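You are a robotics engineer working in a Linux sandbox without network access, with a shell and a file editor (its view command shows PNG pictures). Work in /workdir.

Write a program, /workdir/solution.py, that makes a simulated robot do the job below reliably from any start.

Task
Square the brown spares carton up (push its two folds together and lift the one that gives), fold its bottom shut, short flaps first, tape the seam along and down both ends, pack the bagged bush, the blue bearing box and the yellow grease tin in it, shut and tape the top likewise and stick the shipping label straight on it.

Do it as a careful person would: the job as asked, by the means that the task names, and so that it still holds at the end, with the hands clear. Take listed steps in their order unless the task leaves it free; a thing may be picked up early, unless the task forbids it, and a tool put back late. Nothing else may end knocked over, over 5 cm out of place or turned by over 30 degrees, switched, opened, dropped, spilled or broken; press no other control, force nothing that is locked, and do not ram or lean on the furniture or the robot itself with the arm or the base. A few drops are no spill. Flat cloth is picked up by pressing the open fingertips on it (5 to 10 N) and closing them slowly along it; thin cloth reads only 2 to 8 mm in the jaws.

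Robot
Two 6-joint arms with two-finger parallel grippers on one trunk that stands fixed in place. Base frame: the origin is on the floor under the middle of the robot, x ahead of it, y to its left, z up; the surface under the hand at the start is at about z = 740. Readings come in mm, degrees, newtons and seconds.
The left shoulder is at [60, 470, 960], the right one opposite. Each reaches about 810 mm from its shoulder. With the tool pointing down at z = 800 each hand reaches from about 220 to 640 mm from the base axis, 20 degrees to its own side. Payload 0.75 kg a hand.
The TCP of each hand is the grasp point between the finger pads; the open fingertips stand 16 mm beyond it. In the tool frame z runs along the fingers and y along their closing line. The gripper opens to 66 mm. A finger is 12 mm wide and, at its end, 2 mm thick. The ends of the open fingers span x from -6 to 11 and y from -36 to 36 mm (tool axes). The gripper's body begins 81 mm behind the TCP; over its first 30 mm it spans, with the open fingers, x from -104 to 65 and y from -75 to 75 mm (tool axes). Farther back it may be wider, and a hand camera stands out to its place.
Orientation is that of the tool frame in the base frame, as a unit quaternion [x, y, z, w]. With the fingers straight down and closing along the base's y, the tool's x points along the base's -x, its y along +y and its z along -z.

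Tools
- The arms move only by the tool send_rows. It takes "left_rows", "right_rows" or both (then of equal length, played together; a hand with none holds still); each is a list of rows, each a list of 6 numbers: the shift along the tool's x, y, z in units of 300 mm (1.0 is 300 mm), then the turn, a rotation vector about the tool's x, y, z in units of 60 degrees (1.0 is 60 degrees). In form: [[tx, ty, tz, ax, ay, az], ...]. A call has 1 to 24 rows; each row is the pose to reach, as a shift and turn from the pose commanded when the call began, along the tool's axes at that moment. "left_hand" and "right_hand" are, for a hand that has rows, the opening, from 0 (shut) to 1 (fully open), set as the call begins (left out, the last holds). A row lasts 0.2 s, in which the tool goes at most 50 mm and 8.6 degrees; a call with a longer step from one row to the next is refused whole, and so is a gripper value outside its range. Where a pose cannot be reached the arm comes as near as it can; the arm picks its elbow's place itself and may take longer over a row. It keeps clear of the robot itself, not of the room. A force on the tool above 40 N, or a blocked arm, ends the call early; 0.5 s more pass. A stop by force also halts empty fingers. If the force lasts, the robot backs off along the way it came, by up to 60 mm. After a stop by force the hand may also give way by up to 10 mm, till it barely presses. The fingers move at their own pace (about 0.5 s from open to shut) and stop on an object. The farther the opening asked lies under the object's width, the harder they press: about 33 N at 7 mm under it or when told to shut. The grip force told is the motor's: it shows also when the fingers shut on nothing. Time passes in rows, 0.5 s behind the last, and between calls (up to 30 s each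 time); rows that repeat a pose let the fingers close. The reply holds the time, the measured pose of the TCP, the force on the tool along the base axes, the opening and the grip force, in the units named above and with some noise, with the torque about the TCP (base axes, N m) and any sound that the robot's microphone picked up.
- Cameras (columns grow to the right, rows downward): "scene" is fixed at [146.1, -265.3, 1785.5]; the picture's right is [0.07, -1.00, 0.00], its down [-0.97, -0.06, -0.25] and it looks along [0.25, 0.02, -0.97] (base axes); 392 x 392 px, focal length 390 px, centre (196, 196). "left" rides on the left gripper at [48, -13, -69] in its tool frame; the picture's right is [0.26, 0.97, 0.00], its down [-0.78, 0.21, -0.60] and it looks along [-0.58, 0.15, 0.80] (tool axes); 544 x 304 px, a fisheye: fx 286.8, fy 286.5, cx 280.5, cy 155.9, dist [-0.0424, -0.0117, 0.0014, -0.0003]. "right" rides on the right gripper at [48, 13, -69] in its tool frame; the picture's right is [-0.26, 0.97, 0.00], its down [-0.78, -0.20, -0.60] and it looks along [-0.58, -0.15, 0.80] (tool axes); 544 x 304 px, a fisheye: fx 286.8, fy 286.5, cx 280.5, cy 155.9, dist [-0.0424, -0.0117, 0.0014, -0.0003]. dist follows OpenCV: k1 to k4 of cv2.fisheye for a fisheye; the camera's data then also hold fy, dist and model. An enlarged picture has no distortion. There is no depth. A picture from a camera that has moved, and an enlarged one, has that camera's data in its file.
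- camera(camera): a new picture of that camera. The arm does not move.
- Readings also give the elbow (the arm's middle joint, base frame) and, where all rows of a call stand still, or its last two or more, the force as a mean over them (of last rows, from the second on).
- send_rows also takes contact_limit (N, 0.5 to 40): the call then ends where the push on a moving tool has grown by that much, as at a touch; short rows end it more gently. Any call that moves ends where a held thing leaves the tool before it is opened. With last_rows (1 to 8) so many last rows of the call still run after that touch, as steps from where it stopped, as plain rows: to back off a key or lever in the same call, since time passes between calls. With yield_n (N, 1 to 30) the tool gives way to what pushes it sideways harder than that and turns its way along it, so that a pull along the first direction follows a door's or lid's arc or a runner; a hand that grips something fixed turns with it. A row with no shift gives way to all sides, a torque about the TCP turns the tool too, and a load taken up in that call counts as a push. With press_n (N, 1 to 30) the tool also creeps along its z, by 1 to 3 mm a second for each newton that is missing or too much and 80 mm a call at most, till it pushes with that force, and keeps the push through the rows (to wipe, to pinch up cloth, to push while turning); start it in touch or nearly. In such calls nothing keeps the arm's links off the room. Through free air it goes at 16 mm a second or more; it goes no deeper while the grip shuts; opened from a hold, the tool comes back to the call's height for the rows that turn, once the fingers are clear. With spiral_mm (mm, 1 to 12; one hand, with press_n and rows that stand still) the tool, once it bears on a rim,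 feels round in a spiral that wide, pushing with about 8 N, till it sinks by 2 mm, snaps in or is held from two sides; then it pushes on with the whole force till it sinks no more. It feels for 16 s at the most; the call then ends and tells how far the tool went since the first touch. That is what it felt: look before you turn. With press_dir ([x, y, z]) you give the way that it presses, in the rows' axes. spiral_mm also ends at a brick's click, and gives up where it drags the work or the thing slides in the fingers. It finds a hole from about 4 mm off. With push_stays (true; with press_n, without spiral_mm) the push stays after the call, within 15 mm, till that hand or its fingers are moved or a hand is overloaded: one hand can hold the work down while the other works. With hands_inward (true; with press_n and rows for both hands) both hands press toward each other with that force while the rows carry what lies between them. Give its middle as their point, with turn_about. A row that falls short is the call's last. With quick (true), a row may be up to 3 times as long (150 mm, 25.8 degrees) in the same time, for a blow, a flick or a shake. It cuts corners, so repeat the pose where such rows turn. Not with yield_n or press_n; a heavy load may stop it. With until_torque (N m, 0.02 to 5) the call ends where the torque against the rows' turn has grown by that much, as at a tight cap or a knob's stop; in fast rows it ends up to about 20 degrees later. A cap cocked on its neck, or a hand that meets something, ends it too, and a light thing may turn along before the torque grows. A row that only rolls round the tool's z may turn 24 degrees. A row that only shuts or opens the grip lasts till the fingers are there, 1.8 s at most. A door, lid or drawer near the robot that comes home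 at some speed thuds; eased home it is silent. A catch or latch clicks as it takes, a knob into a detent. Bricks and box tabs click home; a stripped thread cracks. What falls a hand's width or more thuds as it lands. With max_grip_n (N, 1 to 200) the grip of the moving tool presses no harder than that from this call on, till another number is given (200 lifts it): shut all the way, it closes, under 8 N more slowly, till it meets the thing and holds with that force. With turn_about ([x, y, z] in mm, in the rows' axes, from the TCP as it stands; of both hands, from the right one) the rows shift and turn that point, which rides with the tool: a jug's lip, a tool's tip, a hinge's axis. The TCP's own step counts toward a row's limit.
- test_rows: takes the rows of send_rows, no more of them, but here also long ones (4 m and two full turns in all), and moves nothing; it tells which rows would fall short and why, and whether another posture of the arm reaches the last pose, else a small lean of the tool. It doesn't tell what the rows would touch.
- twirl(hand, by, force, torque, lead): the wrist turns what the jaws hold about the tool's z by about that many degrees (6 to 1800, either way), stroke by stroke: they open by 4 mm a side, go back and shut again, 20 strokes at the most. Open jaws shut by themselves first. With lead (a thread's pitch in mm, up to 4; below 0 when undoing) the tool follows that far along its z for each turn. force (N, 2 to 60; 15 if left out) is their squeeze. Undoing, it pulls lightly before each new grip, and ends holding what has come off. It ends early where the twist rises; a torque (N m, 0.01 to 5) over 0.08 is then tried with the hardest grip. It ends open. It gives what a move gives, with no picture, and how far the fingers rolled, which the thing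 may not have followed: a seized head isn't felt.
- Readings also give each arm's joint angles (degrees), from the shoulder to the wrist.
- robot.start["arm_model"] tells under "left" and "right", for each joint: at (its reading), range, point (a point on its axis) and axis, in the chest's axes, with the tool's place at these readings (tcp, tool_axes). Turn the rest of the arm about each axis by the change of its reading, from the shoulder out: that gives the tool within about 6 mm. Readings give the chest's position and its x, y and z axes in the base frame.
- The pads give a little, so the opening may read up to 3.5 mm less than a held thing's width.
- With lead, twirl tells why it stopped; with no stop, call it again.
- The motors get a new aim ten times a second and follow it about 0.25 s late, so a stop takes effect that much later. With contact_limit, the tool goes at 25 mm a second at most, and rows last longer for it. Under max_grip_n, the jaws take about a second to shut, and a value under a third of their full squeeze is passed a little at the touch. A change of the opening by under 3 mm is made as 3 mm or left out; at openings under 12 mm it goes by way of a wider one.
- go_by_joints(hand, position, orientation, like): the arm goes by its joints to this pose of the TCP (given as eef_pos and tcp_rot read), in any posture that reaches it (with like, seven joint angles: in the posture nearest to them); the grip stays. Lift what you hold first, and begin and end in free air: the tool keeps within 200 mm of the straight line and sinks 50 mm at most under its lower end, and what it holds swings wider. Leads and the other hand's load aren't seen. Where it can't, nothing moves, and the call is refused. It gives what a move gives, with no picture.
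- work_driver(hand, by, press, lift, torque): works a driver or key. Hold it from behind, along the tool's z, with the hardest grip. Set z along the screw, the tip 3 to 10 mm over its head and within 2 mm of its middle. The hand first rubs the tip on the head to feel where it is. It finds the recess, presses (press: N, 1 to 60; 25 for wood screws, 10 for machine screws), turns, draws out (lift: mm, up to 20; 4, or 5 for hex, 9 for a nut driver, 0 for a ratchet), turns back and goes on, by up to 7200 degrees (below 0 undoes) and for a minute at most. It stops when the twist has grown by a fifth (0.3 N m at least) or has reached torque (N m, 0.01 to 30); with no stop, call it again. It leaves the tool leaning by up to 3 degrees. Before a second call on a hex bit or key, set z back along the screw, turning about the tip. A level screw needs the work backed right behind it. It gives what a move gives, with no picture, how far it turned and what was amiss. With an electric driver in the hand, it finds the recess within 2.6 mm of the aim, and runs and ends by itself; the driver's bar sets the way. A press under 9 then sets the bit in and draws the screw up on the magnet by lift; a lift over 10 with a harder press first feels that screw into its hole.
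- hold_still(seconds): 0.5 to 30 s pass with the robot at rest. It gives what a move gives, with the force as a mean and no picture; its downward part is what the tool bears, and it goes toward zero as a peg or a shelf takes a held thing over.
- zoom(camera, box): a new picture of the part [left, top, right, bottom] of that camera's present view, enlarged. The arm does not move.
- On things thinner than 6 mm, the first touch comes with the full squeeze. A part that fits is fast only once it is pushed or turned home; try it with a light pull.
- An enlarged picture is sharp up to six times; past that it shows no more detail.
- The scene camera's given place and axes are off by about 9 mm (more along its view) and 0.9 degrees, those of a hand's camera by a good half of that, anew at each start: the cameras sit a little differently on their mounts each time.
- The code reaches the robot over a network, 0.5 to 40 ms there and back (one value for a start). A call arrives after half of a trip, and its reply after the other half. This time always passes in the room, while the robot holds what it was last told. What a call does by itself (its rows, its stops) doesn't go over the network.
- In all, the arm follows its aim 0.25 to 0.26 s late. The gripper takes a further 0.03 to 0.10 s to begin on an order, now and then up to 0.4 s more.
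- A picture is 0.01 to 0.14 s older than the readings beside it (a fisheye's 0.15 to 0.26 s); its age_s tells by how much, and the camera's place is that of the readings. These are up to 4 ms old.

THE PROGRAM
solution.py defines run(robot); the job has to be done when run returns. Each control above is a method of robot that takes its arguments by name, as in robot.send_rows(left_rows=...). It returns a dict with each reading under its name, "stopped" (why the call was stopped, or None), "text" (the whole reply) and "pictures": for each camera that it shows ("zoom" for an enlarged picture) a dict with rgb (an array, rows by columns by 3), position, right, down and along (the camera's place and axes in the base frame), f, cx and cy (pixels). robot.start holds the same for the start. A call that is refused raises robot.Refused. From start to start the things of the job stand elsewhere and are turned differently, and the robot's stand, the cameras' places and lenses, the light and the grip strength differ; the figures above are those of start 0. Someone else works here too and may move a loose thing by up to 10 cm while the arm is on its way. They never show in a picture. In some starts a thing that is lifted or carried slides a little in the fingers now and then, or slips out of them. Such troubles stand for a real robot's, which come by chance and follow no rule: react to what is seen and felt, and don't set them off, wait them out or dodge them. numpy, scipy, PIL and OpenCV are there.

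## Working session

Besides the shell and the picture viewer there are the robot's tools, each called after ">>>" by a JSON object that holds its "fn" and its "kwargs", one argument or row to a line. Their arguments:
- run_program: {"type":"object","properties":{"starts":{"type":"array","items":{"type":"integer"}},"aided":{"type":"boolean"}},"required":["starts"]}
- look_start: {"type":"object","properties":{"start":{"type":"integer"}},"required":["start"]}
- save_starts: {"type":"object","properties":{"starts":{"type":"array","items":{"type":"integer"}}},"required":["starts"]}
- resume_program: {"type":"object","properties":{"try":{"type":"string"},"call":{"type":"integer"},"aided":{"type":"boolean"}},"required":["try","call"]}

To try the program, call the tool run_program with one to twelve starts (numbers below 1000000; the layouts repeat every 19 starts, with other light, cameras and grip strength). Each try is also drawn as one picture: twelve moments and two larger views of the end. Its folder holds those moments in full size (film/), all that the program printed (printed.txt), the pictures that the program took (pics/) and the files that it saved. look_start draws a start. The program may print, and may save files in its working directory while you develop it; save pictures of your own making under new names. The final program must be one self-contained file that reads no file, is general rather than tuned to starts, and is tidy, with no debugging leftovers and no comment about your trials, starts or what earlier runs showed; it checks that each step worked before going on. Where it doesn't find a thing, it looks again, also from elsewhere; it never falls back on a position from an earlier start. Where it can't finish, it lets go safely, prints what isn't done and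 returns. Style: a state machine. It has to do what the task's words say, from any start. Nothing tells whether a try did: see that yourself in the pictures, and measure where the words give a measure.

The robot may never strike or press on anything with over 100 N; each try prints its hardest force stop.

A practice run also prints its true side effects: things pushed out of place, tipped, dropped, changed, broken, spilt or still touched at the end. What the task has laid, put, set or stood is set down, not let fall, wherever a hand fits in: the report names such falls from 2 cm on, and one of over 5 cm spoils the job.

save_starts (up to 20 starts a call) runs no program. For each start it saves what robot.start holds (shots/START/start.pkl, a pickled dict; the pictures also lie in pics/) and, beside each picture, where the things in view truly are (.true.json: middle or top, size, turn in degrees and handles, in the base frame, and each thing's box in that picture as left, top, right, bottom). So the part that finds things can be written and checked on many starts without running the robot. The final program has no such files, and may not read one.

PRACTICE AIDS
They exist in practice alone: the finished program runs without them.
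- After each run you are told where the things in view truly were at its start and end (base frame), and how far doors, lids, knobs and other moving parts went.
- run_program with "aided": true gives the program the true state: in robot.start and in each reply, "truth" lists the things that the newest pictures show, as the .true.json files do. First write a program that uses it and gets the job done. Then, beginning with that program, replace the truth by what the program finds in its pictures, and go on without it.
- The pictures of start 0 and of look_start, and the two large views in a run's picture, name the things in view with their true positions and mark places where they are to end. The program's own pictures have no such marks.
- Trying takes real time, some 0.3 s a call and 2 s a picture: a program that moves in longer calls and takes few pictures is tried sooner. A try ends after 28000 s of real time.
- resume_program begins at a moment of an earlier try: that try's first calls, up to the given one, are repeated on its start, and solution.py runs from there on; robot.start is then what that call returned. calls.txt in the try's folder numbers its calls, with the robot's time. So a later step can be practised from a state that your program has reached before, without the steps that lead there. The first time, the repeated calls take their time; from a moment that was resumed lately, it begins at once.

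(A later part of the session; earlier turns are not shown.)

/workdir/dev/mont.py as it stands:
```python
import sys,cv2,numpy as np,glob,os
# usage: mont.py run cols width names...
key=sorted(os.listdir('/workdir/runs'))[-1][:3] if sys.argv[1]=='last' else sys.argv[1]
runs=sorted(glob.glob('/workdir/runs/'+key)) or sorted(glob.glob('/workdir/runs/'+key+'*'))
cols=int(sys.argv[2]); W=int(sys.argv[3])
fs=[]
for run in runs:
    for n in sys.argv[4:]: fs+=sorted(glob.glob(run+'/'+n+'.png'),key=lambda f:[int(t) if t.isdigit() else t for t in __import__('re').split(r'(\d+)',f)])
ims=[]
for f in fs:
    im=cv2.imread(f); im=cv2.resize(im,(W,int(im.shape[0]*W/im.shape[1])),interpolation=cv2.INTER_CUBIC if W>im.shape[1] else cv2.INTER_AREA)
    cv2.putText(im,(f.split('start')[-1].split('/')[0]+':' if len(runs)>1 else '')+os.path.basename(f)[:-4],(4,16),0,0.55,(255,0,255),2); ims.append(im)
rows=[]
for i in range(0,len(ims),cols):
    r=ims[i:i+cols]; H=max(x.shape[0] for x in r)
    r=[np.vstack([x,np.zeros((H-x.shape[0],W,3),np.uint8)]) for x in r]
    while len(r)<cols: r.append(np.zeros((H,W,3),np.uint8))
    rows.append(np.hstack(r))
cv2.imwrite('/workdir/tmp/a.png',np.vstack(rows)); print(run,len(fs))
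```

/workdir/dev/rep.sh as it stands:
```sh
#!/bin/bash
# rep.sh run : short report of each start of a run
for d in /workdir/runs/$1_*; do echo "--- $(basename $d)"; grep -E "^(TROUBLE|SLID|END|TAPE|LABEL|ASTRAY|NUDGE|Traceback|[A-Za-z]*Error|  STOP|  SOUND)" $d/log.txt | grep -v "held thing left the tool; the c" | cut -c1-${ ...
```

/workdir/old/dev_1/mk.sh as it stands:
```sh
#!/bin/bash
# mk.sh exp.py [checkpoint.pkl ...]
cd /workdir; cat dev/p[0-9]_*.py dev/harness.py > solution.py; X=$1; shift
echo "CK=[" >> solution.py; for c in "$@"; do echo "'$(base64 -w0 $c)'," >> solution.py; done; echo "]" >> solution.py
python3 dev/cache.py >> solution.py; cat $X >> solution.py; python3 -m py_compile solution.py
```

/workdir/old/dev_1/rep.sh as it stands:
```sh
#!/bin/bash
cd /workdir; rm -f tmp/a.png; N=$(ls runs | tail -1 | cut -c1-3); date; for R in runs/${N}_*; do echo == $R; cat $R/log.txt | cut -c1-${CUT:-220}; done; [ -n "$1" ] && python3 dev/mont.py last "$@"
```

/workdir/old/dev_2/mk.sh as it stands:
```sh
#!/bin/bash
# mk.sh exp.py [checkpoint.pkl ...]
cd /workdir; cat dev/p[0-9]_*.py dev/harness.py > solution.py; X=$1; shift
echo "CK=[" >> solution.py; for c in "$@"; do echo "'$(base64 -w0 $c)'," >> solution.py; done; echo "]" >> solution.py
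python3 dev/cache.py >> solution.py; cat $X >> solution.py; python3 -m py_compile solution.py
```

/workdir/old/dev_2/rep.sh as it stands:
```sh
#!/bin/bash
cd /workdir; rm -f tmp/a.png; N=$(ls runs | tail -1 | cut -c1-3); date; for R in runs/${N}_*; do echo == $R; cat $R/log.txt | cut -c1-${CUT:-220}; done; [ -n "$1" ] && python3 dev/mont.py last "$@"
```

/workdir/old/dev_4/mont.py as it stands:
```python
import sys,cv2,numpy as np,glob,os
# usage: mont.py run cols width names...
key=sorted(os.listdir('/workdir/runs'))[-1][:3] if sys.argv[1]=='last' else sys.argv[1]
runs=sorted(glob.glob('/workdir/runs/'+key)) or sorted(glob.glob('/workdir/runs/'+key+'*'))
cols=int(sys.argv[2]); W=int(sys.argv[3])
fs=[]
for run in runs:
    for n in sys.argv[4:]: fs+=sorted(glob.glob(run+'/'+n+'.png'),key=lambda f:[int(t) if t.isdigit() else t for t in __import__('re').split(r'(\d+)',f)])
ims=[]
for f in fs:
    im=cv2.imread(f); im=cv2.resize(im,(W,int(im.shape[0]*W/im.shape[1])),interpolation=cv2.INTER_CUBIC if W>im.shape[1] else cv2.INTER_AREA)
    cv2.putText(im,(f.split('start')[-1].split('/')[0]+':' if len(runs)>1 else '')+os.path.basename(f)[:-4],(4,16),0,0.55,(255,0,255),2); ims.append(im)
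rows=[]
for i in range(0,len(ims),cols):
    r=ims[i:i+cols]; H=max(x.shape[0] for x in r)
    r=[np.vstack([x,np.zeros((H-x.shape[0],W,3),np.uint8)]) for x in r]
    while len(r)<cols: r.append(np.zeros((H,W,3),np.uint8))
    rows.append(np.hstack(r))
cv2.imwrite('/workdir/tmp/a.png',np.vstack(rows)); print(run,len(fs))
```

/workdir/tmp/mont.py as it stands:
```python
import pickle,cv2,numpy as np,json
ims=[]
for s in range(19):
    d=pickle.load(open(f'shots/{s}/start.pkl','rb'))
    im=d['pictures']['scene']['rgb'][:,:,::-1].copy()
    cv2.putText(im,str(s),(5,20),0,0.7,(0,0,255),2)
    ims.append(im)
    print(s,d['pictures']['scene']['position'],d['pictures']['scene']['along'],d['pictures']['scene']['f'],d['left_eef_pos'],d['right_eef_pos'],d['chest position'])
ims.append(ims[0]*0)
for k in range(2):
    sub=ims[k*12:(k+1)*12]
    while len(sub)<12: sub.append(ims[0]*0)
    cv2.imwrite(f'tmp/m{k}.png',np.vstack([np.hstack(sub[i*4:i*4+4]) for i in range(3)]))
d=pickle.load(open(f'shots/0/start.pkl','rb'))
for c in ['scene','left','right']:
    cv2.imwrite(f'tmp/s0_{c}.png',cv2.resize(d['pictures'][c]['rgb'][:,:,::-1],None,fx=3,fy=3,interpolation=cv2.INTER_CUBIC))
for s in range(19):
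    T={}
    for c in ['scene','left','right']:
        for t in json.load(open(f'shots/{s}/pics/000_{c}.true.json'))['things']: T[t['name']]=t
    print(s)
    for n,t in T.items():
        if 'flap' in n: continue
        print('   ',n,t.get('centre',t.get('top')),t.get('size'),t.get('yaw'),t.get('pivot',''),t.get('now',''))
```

```bash
cd /workdir; dev/rep.sh 073 150
```

```text
--- 073_start1
TAPE [100.   90.9 100. ]
TROUBLE pack the jaws missed the blue bearing box | expect:113 < grasp_item:1754 < carry:1939 < set_aside:1952 < pack:2182
END t 834 calls 557 ['pack the blue bearing box', 'pack the yellow grease tin', 'shut and tape its top', 'stick the label on'] {'pack': 2}
--- 073_start10
TROUBLE make_room the jaws missed the bagged bush | expect:113 < grasp_item:1754 < carry:1939 < set_aside:1952 < make_room:2013
END t 428 calls 293 ['square the carton', 'shut and tape its bottom', 'pack the bagged bush', 'pack the blue bearing box', 'pack the yellow grease tin
--- 073_start11
TAPE [100. 100. 100.]
TAPE [100. 100. 100.]
ASTRAY [-2.7  3.1  0.   0.   0.  -3.1]
END t 939 calls 556 ['stick the label on'] {'take_label': 4}
--- 073_start12
TROUBLE make_room there is no room to square the carton | expect:113 < plan_squaring:1142 < make_room:2004
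TROUBLE make_room there is no room to square the carton | expect:113 < plan_squaring:1142 < make_room:2004
TROUBLE make_room there is no room to square the carton | expect:113 < plan_squaring:1142 < make_room:2004
TROUBLE make_room there is no room to square the carton | expect:113 < plan_squaring:1142 < make_room:2004
END t 78 calls 82 ['square the carton', 'shut and tape its bottom', 'pack the bagged bush', 'pack the blue bearing box', 'pack the yellow grease tin',
--- 073_start15
TROUBLE survey the tape gun is not to be seen | seek:1866 < locate_gun:1901 < survey:1989
TROUBLE survey the tape gun is not to be seen | seek:1866 < locate_gun:1901 < survey:1989
TROUBLE survey the tape gun is not to be seen | seek:1866 < locate_gun:1901 < survey:1989
TROUBLE survey the tape gun is not to be seen | seek:1866 < locate_gun:1901 < survey:1989
END t 300 calls 205 ['square the carton', 'shut and tape its bottom', 'pack the bagged bush', 'pack the blue bearing box', 'pack the yellow grease tin
--- 073_start16
TAPE [100. 100. 100.]
TROUBLE pack the jaws missed the bagged bush | expect:113 < grasp_item:1754 < carry:1939 < pack:2184
TROUBLE pack the bagged bush is not where it was | expect:113 < carry:1932 < set_aside:1952 < pack:2182
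TROUBLE pack the bagged bush is not where it was | expect:113 < carry:1932 < set_aside:1952 < pack:2182
ASTRAY [-0.8  1.6  0.   0.   0.  -3.4]
TROUBLE ready_gun the tape gun is not to be seen | seek:1866 < locate_gun:1901 < ready_gun:2080
TROUBLE ready_gun the tape gun is not to be seen | seek:1866 < locate_gun:1901 < ready_gun:2080
TROUBLE ready_gun the tape gun is not to be seen | seek:1866 < locate_gun:1901 < ready_gun:2080
TROUBLE ready_gun the tape gun is not to be seen | seek:1866 < locate_gun:1901 < ready_gun:2080
END t 1029 calls 631 ['shut and tape its top', 'stick the label on'] {'pack': 3, 'take_gun': 1, 'ready_gun': 4}
--- 073_start17
TAPE [100.  100.   90.9]
TROUBLE crease_shorts the short flap was not pinched to its wall | expect:113 < crease_short_flap:1437 < crease_shorts:2060
ASTRAY [ 2.   0.8  0.   0.   0.  -2.8]
TAPE [100.  100.   90.9]
ASTRAY [ 1.6 -6.   0.   0.   0.  -2.3]
TROUBLE take_label the label is not to be seen | seek:1866 < locate_label:1891 < take_label:2198
TROUBLE take_label the label is not to be seen | seek:1866 < locate_label:1891 < take_label:2198
TROUBLE take_label the label is not to be seen | seek:1866 < locate_label:1891 < take_label:2198
END t 1034 calls 633 ['stick the label on'] {'crease_shorts': 1, 'take_label': 4}
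--- 073_start2
NUDGE [ 387.3 -621.8] -8 -> [ 420. -620.] 10
TAPE [100. 100. 100.]
  STOP #325 stopped in row 8 (right hand): the force on the tool passed its limit at 47 N (the readings are from after the stop); the commanded pose i
TROUBLE pack stopped in row 8 (right hand): the force on the tool passed its limit at 47 N (the readings are from after the stop); the commanded pose 
  STOP #351 stopped in row 8 (right hand): the force on the tool passed its limit at 46 N (the readings are from after the stop); the commanded pose i
TROUBLE pack stopped in row 8 (right hand): the force on the tool passed its limit at 46 N (the readings are from after the stop); the commanded pose 
  STOP #376 stopped in row 8 (right hand): the force on the tool passed its limit at 40 N (the readings are from after the stop); the commanded pose i
TROUBLE pack stopped in row 8 (right hand): the force on the tool passed its limit at 40 N (the readings are from after the stop); the commanded pose 
  STOP #401 stopped in row 8 (right hand): the force on the tool passed its limit at 55 N (the readings are from after the stop); the commanded pose i
TROUBLE pack stopped in row 8 (right hand): the force on the tool passed its limit at 55 N (the readings are from after the stop); the commanded pose 
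END t 679 calls 411 ['pack the bagged bush', 'pack the blue bearing box', 'pack the yellow grease tin', 'shut and tape its top', 'stick the label on']
--- 073_start4
TROUBLE square the carton springs back from square | expect:113 < square:2035
TAPE [100. 100. 100.]
TROUBLE pack the jaws missed the blue bearing box | expect:113 < grasp_item:1754 < carry:1939 < pack:2184
TROUBLE tape the roller is stuck on the seam | expect:113 < on_top:1673 < run:1685 < tape:2124
TAPE [ 16.9   0.  100. ]
ASTRAY [ 1.8  2.3  0.   0.   0.  -2.8]
TAPE [100. 100. 100.]
LABEL [-42.1  -0.4   0.    0.    0.   90.7]
END t 1131 calls 697 [] {'square': 1, 'pack': 1, 'tape': 1}
--- 073_start6
TROUBLE crease_shorts the robot refused a move: it found no way there; nothing moved | order:244 < jump:332 < travel:714 < park:1848 < locate_carton:1
TROUBLE tape the roller is stuck on the seam | expect:113 < on_top:1673 < run:1685 < tape:2124
TAPE [0. 0. 0.]
ASTRAY [10.1  2.1  0.   0.   0.   7. ]
TAPE [100.   90.9 100. ]
TROUBLE pack the jaws missed the bagged bush | expect:113 < grasp_item:1754 < carry:1939 < pack:2184
TROUBLE tape the roller is stuck on the seam | expect:113 < on_top:1673 < run:1685 < tape:2124
TAPE [  8.5   0.  100. ]
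TAPE [100. 100. 100.]
LABEL [-42.5  -2.5   0.    0.    0.   90. ]
END t 1210 calls 720 [] {'crease_shorts': 1, 'tape': 2, 'pack': 1}
--- 073_start8
TROUBLE crease_shorts the robot refused a move: it found no way there; nothing moved | order:244 < jump:332 < travel:714 < park:1848 < locate_carton:1
TAPE [100.   0.   0.]
TROUBLE pack the bagged bush is not where it was | expect:113 < carry:1932 < pack:2184
TROUBLE pack the jaws missed the yellow grease tin | expect:113 < grasp_item:1754 < carry:1939 < pack:2184
TROUBLE pack the right arm finds no clear way there | expect:113 < travel:712 < park:1848 < locate_carton:1880 < astray:2066 < pack:2176
END t 716 calls 427 ['pack the yellow grease tin', 'shut and tape its top', 'stick the label on'] {'make_room': 1, 'crease_shorts': 1, 'pack': 4}
--- 073_start9
TAPE [100.  100.   18.2]
TROUBLE pack the robot refused a move: it found no way there; nothing moved | order:244 < jump:332 < travel:714 < carry:1940 < set_aside:1952 < pack:2
TROUBLE pack the robot refused a move: it found no way there; nothing moved | order:244 < jump:332 < travel:714 < carry:1940 < set_aside:1952 < pack:2
SLID
  STOP #468 stopped in row 3 (right hand): the force on the tool passed its limit at 40 N (the readings are from after the stop); the commanded pose i
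TROUBLE tape stopped in row 3 (right hand): the force on the tool passed its limit at 40 N (the readings are from after the stop); the commanded pose 
TAPE [0. 0. 0.]
ASTRAY [ 4.2  3.8  0.   0.   0.  -2.1]
TAPE [100. 100. 100.]
LABEL [-44.   -2.1   0.    0.    0.   90.8]
END t 1046 calls 650 [] {'pack': 2, 'tape': 1}
```

```bash
cd /workdir; L() { grep -vE "^CHOSE|STANCE|TRUTH|stance err|CARRY.* 999|^   gun -|^# [0-9]" runs/073_start$1/log.txt | sed -n "/$2/,\$p" | cut -c1-${4:-150} | head -$3; }; L 1 "== pack" 75; echo ......; L 10 "== make_room" 50
```

```text
== pack #308 t 509
   ITEM bagged [265. 174.] err [-3.9 -2.9] 0 z [740.0, 780.0] tilt 0
CARRY right bagged bush 60 [ 79.  50.  56. -27.  79. 103.] [  34.   10.   89.   26.   95. -120.]
CARRY left bagged bush 30 [ 40.   5. 127.  18.  46. -93.] [ 66.  35.  80. -16.  56.  58.]
CARRY right bagged bush 86 [ 67.  38.  81.  21.  35. -36.] [ 69.  35.  83. -31.  50.  74.]
ASIDE bagged bush left [265.1 174.1] [316.  12.]
   ITEM bagged [266. 176.] err [-2.7 -0.7] 0 z [740.0, 780.0] tilt 0
#317 at l p [267 173 771] e [ 1.4 -1.2  0.9] F [0 0 0] w 66.1 q [ 49  24 122  24  31 -94]
#323 down l p [318  12 770] e [-0.6  0.8  2.9] F [-2  1  5] w 41.3 q [ 66  43  83 -19  45  62]
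== pack #325 t 534
   ITEM bagged [313.  12.] err [-3.1 -1.5] 0 z [740.0, 780.0] tilt 0
CARRY right bagged bush 77 [ 80.  40.  75. -29.  64.  95.] [  34.   10.   89.   26.   95. -120.]
   ITEM bagged [314.  12.] err [-1.7 -1.1] 0 z [740.0, 780.0] tilt 0
#336 at r p [314  11 770] e [-1.5 -0.9 -0.1] F [1 1 1] w 65.8 q [ 70  48  77 -33  52  93]
#342 down r p [ 304 -197  779] e [-0.7 -1.8  3.8] F [-2 -4 15] w 41.6 q [  34   32  107   31   59 -139]
   ITEM bagged [ 306. -195.] err [-1.7  3.5] 0 z [742.0, 790.0] tilt 8
== pack #346 t 567
   ITEM blue b [230. -18.] err [-2.  -1.6] 0 z [740.0, 762.0] tilt 0
CARRY left blue bearing box 27 [  68.   36.   74.   -3.   70. -110.] [ 49.  17. 110.  -3.  53. -25.]
ASIDE blue bearing box left [230.  -17.6] [316. 188.]
   ITEM blue b [229. -17.] err [-3.  -0.6] -1 z [740.0, 762.0] tilt 0
#355 at l p [226 -17 767] e [ 0.3 -0.5  3.5] F [0 1 0] w 66.1 q [  72   47   75   -3   57 -107]
#360 down l p [317 187 768] e [0.2 1.4 7.2] F [-5  7 23] w 51.4 q [ 49  28 113  -3  38 -24]
== pack #362 t 588
   ITEM blue b [314. 188.] err [-3.9 -0.9] 1 z [740.0, 762.0] tilt 0
CARRY left blue bearing box 26 [ 50.   9. 117.  -3.  53. -23.] [ 46.  20. 104.  -3.  55. -28.]
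ASIDE blue bearing box left [314.1 188.1] [348. 188.]
   ITEM blue b [316. 188.] err [-2.1 -0.8] 0 z [740.0, 762.0] tilt 0
#372 at l p [320 182 768] e [ 3.6 -3.1  4.2] F [0 0 1] w 66.1 q [ 49  28 112  -3  38 -25]
#377 down l p [350 186 767] e [1.2 0.4 6.9] F [-4  5 19] w 51.4 q [ 46  31 107  -3  41 -28]
== pack #379 t 610
   ITEM blue b [345. 192.] err [-3.9 -0.8] 0 z [740.0, 762.0] tilt 0
CARRY left blue bearing box 26 [ 46.  12. 113.  -3.  54. -28.] [ 49.  17. 110.  -3.  53. -25.]
ASIDE blue bearing box left [345.1 192.2] [316. 188.]
   ITEM blue b [347. 192.] err [-2.  -1.4] 0 z [740.0, 762.0] tilt 0
#389 at l p [346 191 762] e [-1.6  2.5 -1. ] F [0 0 2] w 66.1 q [ 45  31 108  -3  40 -28]
#394 down l p [315 186 762] e [-1.3  0.8  1.5] F [-1  1 10] w 51.4 q [ 49  29 113  -3  38 -25]
== pack #396 t 631
   ITEM blue b [313. 187.] err [-3.6 -1.4] 0 z [740.0, 762.0] tilt 0
CARRY left blue bearing box 26 [ 51.   9. 117.  -3.  53. -23.] [ 46.  20. 104.  -3.  55. -28.]
ASIDE blue bearing box left [313.4 186.6] [348. 188.]
   ITEM blue b [315. 187.] err [-2.1 -1.1] 0 z [740.0, 762.0] tilt 0
#404 at l p [317 184 764] e [ 1.1 -0.   1.2] F [0 1 1] w 66.1 q [ 49  28 112  -3  38 -25]
#409 down l p [348 186 764] e [-0.4  1.3  3.3] F [-2  3 11] w 51.4 q [ 46  31 107  -3  41 -28]
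== pack #411 t 651
   ITEM blue b [346. 189.] err [-4.2 -1.2] 0 z [740.0, 762.0] tilt 0
CARRY left blue bearing box 26 [ 47.  13. 112.  -3.  54. -28.] [ 49.  17. 110.  -3.  53. -25.]
ASIDE blue bearing box left [345.8 188.8] [316. 188.]
   ITEM blue b [348. 189.] err [-2.2 -1.5] 0 z [740.0, 762.0] tilt 0
#419 at l p [350 184 765] e [ 1.9 -1.9  1.7] F [0 0 0] w 66.1 q [ 46  31 107  -3  41 -28]
#424 down l p [316 185 764] e [-0.5 -0.4  3.8] F [-2  2 13] w 51.4 q [ 49  28 113  -2  38 -25]
== pack #426 t 670
   ITEM blue b [313. 189.] err [-4.3 -0.7] 1 z [740.0, 762.0] tilt 0
CARRY left blue bearing box 26 [ 50.   9. 117.  -3.  53. -23.] [ 46.  20. 104.  -3.  55. -28.]
ASIDE blue bearing box left [312.7 189.3] [348. 188.]
   ITEM blue b [315. 190.] err [-2.1 -0.1] 0 z [740.0, 762.0] tilt 0
#435 at l p [318 185 765] e [ 2.8 -2.1  1.2] F [0 0 1] w 66.1 q [ 49  28 113  -3  38 -26]
TROUBLE pack the jaws missed the blue bearing box | expect:113 < grasp_item:1754 < carry:1939 < set_aside:1952 < pack:2182
== pack #439 t 685
   ITEM blue b [306. 271.] err [-5.  -0.6] -1 z [740.0, 762.0] tilt 0
CARRY left blue bearing box 28 [ 41.  -1. 131.  -3.  49. -33.] [ 49.  17. 110.  -3.  53. -25.]
ASIDE blue bearing box left [306.  271.4] [316. 188.]
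   ITEM blue b [308. 270.] err [-3.  -1.6] 0 z [740.0, 762.0] tilt 0
#446 at l p [310 266 764] e [ 0.9 -1.8  0.6] F [ 0 -1  2] w 65.5 q [ 40  21 127  -2  30 -34]
#451 down l p [316 186 763] e [-0.9  0.6  2.5] F [-2  3 10] w 51.4 q [ 49  29 113  -3  38 -25]
== pack #453 t 703
   ITEM blue b [313. 190.] err [-3.4 -0.9] 0 z [740.0, 762.0] tilt 0
CARRY left blue bearing box 26 [ 50.   9. 117.  -3.  53. -23.] [ 46.  20. 104.  -3.  55. -28.]
ASIDE blue bearing box left [312.6 190.1] [348. 188.]
   ITEM blue b [314. 190.] err [-1.9 -1. ] 0 z [740.0, 762.0] tilt 0
#461 at l p [316 186 765] e [ 1.6 -1.4  1.5] F [1 0 1] w 66.1 q [ 49  28 113  -3  38 -25]
  STOP #463 stopped in row 5 (left hand): the held thing left the tool; the commanded pose is now the measured one
TROUBLE pack stopped in row 5 (left hand): the held thing left the tool; the commanded pose is now the measured one | order:249 < play:303 < move:278 
== pack #466 t 718
   ITEM blue b [313. 191.] err [-3.4 -0.8] 0 z [740.0, 762.0] tilt 0
......
== make_room #78 t 97
PLAN [ 468.4 -248.9   -0.7] -> [ 400. -215.    0.] 0 room, cost (12, 181)
   ITEM bagged [434.  36.] err [ 2.6 -4.9] 0 z [740.0, 780.0] tilt 0
CARRY right bagged bush 63 [ 73.  33.  88. -21.  34.  49.] [  35.   23.   70.   25.  102. -119.]
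CARRY left bagged bush 26 [ 60.  41.  67. -16.  67.  67.] [ 55.  21. 101.  -6.  44.  15.]
CARRY right bagged bush 37 [ 65.  35.  87. -27.  35.  59.] [ 62.  42.  68.  12.  39. -15.]
ASIDE bagged bush left [433.6  36.1] [332.  92.]
   ITEM bagged [433.  36.] err [ 1.8 -4.8] 0 z [740.0, 780.0] tilt 0
#89 at l p [433  38 772] e [-1.7  1.5  1.9] F [ 0 -1  2] w 65.9 q [ 53  51  65 -16  57  63]
TROUBLE make_room the jaws missed the bagged bush | expect:113 < grasp_item:1754 < carry:1939 < set_aside:1952 < make_room:2013
== make_room #93 t 121
PLAN [ 468.4 -248.9   -0.7] -> [ 400. -215.    0.] 0 room, cost (12, 181)
   ITEM bagged [389. -11.] err [ 1.3 -4.3] 0 z [740.0, 780.0] tilt 0
CARRY right bagged bush 63 [ 73.  33.  88. -21.  34.  49.] [  35.   23.   70.   25.  102. -119.]
CARRY left bagged bush 28 [ 63.  35.  78. -12.  57.  40.] [ 55.  21. 101.  -6.  44.  15.]
CARRY right bagged bush 27 [ 73.  39.  79. -32.  57.  95.] [ 62.  42.  68.  12.  39. -15.]
ASIDE bagged bush right [389.3 -11.3] [332.  92.]
   ITEM bagged [390. -11.] err [ 1.7 -3.8] 0 z [740.0, 780.0] tilt 0
#102 at r p [391  -7 777] e [-0.   3.3  6.6] F [-1  0  0] w 65.9 q [ 63  48  75 -35  46  90]
#107 down r p [334  95 778] e [ 1.2  1.3 10.2] F [-3 -7 11] w 41.0 q [ 62  50  70  15  29 -18]
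== make_room #109 t 147
PLAN [ 468.5 -248.9   -0.7] -> [ 400. -215.    0.] 0 room, cost (12, 169)
#117 dragged r p [ 403 -302  769] e [ 0.3 -2.2  0.7] F [ 6 -1  5] w 65.6 q [ 26  27 114   2  38  31]
== make_room #123 t 170
PLAN [ 401.4 -216.6    1.3] -> [ 400. -215.    0.] 0 room, cost (12, 145)
#130 dragged r p [ 405 -301  769] e [ 2.2 -0.8  0.7] F [ 5  1 11] w 65.9 q [ 26  27 113   2  38  30]
== make_room #136 t 188
PLAN [ 400.3 -216.9    1.3] -> [ 400. -215.    0.] 0 room, cost (12, 145)
#143 dragged r p [ 404 -302  769] e [ 0.6 -1.6  0.7] F [ 2 -1 15] w 65.6 q [ 26  27 113   2  39  30]
== make_room #149 t 208
PLAN [ 399.  -217.4    1.4] -> [ 400. -215.    0.] 0 room, cost (12, 145)
#156 dragged r p [ 403 -301  769] e [ 0.3 -1.2  1.1] F [ 0 -4 19] w 65.3 q [ 26  27 113   2  39  29]
== make_room #162 t 230
PLAN [ 399.  -217.3    1.4] -> [ 400. -215.    0.] 0 room, cost (12, 145)
#170 dragged r p [ 404 -301  769] e [ 0.8 -1.   0.7] F [-4 -6 16] w 65.0 q [ 26  27 113   2  39  30]
== make_room #176 t 252
PLAN [ 400.8 -214.5    1. ] -> [ 400. -215.    0.] 0 room, cost (12, 144)
#183 dragged r p [ 404 -299  769] e [1.1 0.9 0.7] F [ 2  0 14] w 65.9 q [ 26  27 113   2  39  30]
== make_room #189 t 272
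PLAN [ 399.9 -214.9    1.1] -> [ 400. -215.    0.] 0 room, cost (12, 144)
#196 dragged r p [ 404 -299  769] e [1.1 1.4 1.4] F [ 3  2 13] w 65.9 q [ 26  27 113   2  38  29]
== make_room #202 t 293
PLAN [ 399.8 -215.1    1. ] -> [ 400. -215.    0.] 0 room, cost (12, 144)
#209 dragged r p [ 402 -300  769] e [-1.   0.4  1. ] F [ 2  0 13] w 65.9 q [ 26  27 113   2  38  30]
== make_room #215 t 312
PLAN [ 399.1 -215.5    1.1] -> [ 400. -215.    0.] 0 room, cost (12, 144)
#222 dragged r p [ 402 -300  769] e [-0.6 -0.2  1.1] F [ 0 -2 17] w 65.6 q [ 26  27 113   2  39  29]
== make_room #228 t 331
PLAN [ 399.8 -215.1    1.1] -> [ 400. -215.    0.] 0 room, cost (12, 144)
#235 dragged r p [ 404 -301  769] e [ 1.5 -0.9  1.1] F [ 2  0 16] w 65.6 q [ 26  27 113   2  39  29]
```

```bash
cd /workdir && wc -l dev/p*.py && ls old && cat dev/mk.sh && cat dev/first.py && nproc
```

```text
    94 dev/p1_geo.py
   263 dev/p2_arm.py
   209 dev/p3_see.py
   172 dev/p4_plan.py
   127 dev/p5_cal.py
   177 dev/p6_find.py
   453 dev/p7_act.py
   305 dev/p8_tool.py
   509 dev/p9_job.py
  2309 total
dev_1
dev_2
dev_3
dev_4
#!/bin/bash
# mk.sh ['python lines'] [checkpoint.pkl ...]
cd /workdir; cat dev/p[0-9]_*.py dev/harness.py > solution.py
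X="$1"; shift
echo "CK=[" >> solution.py; for f in "$@"; do echo "'$(base64 -w0 $f)'," >> solution.py; done; echo "]" >> solution.py
python3 dev/cache.py >> solution.py; if [ -f "$X" ]; then cat "$X"; else echo "$X"; fi >> solution.py; python3 -m py_compile solution.py
STOP_AT=lambda job,name: sum(job.troubles.values())>job.__dict__.setdefault('t0',sum(job.troubles.values()))
2
```

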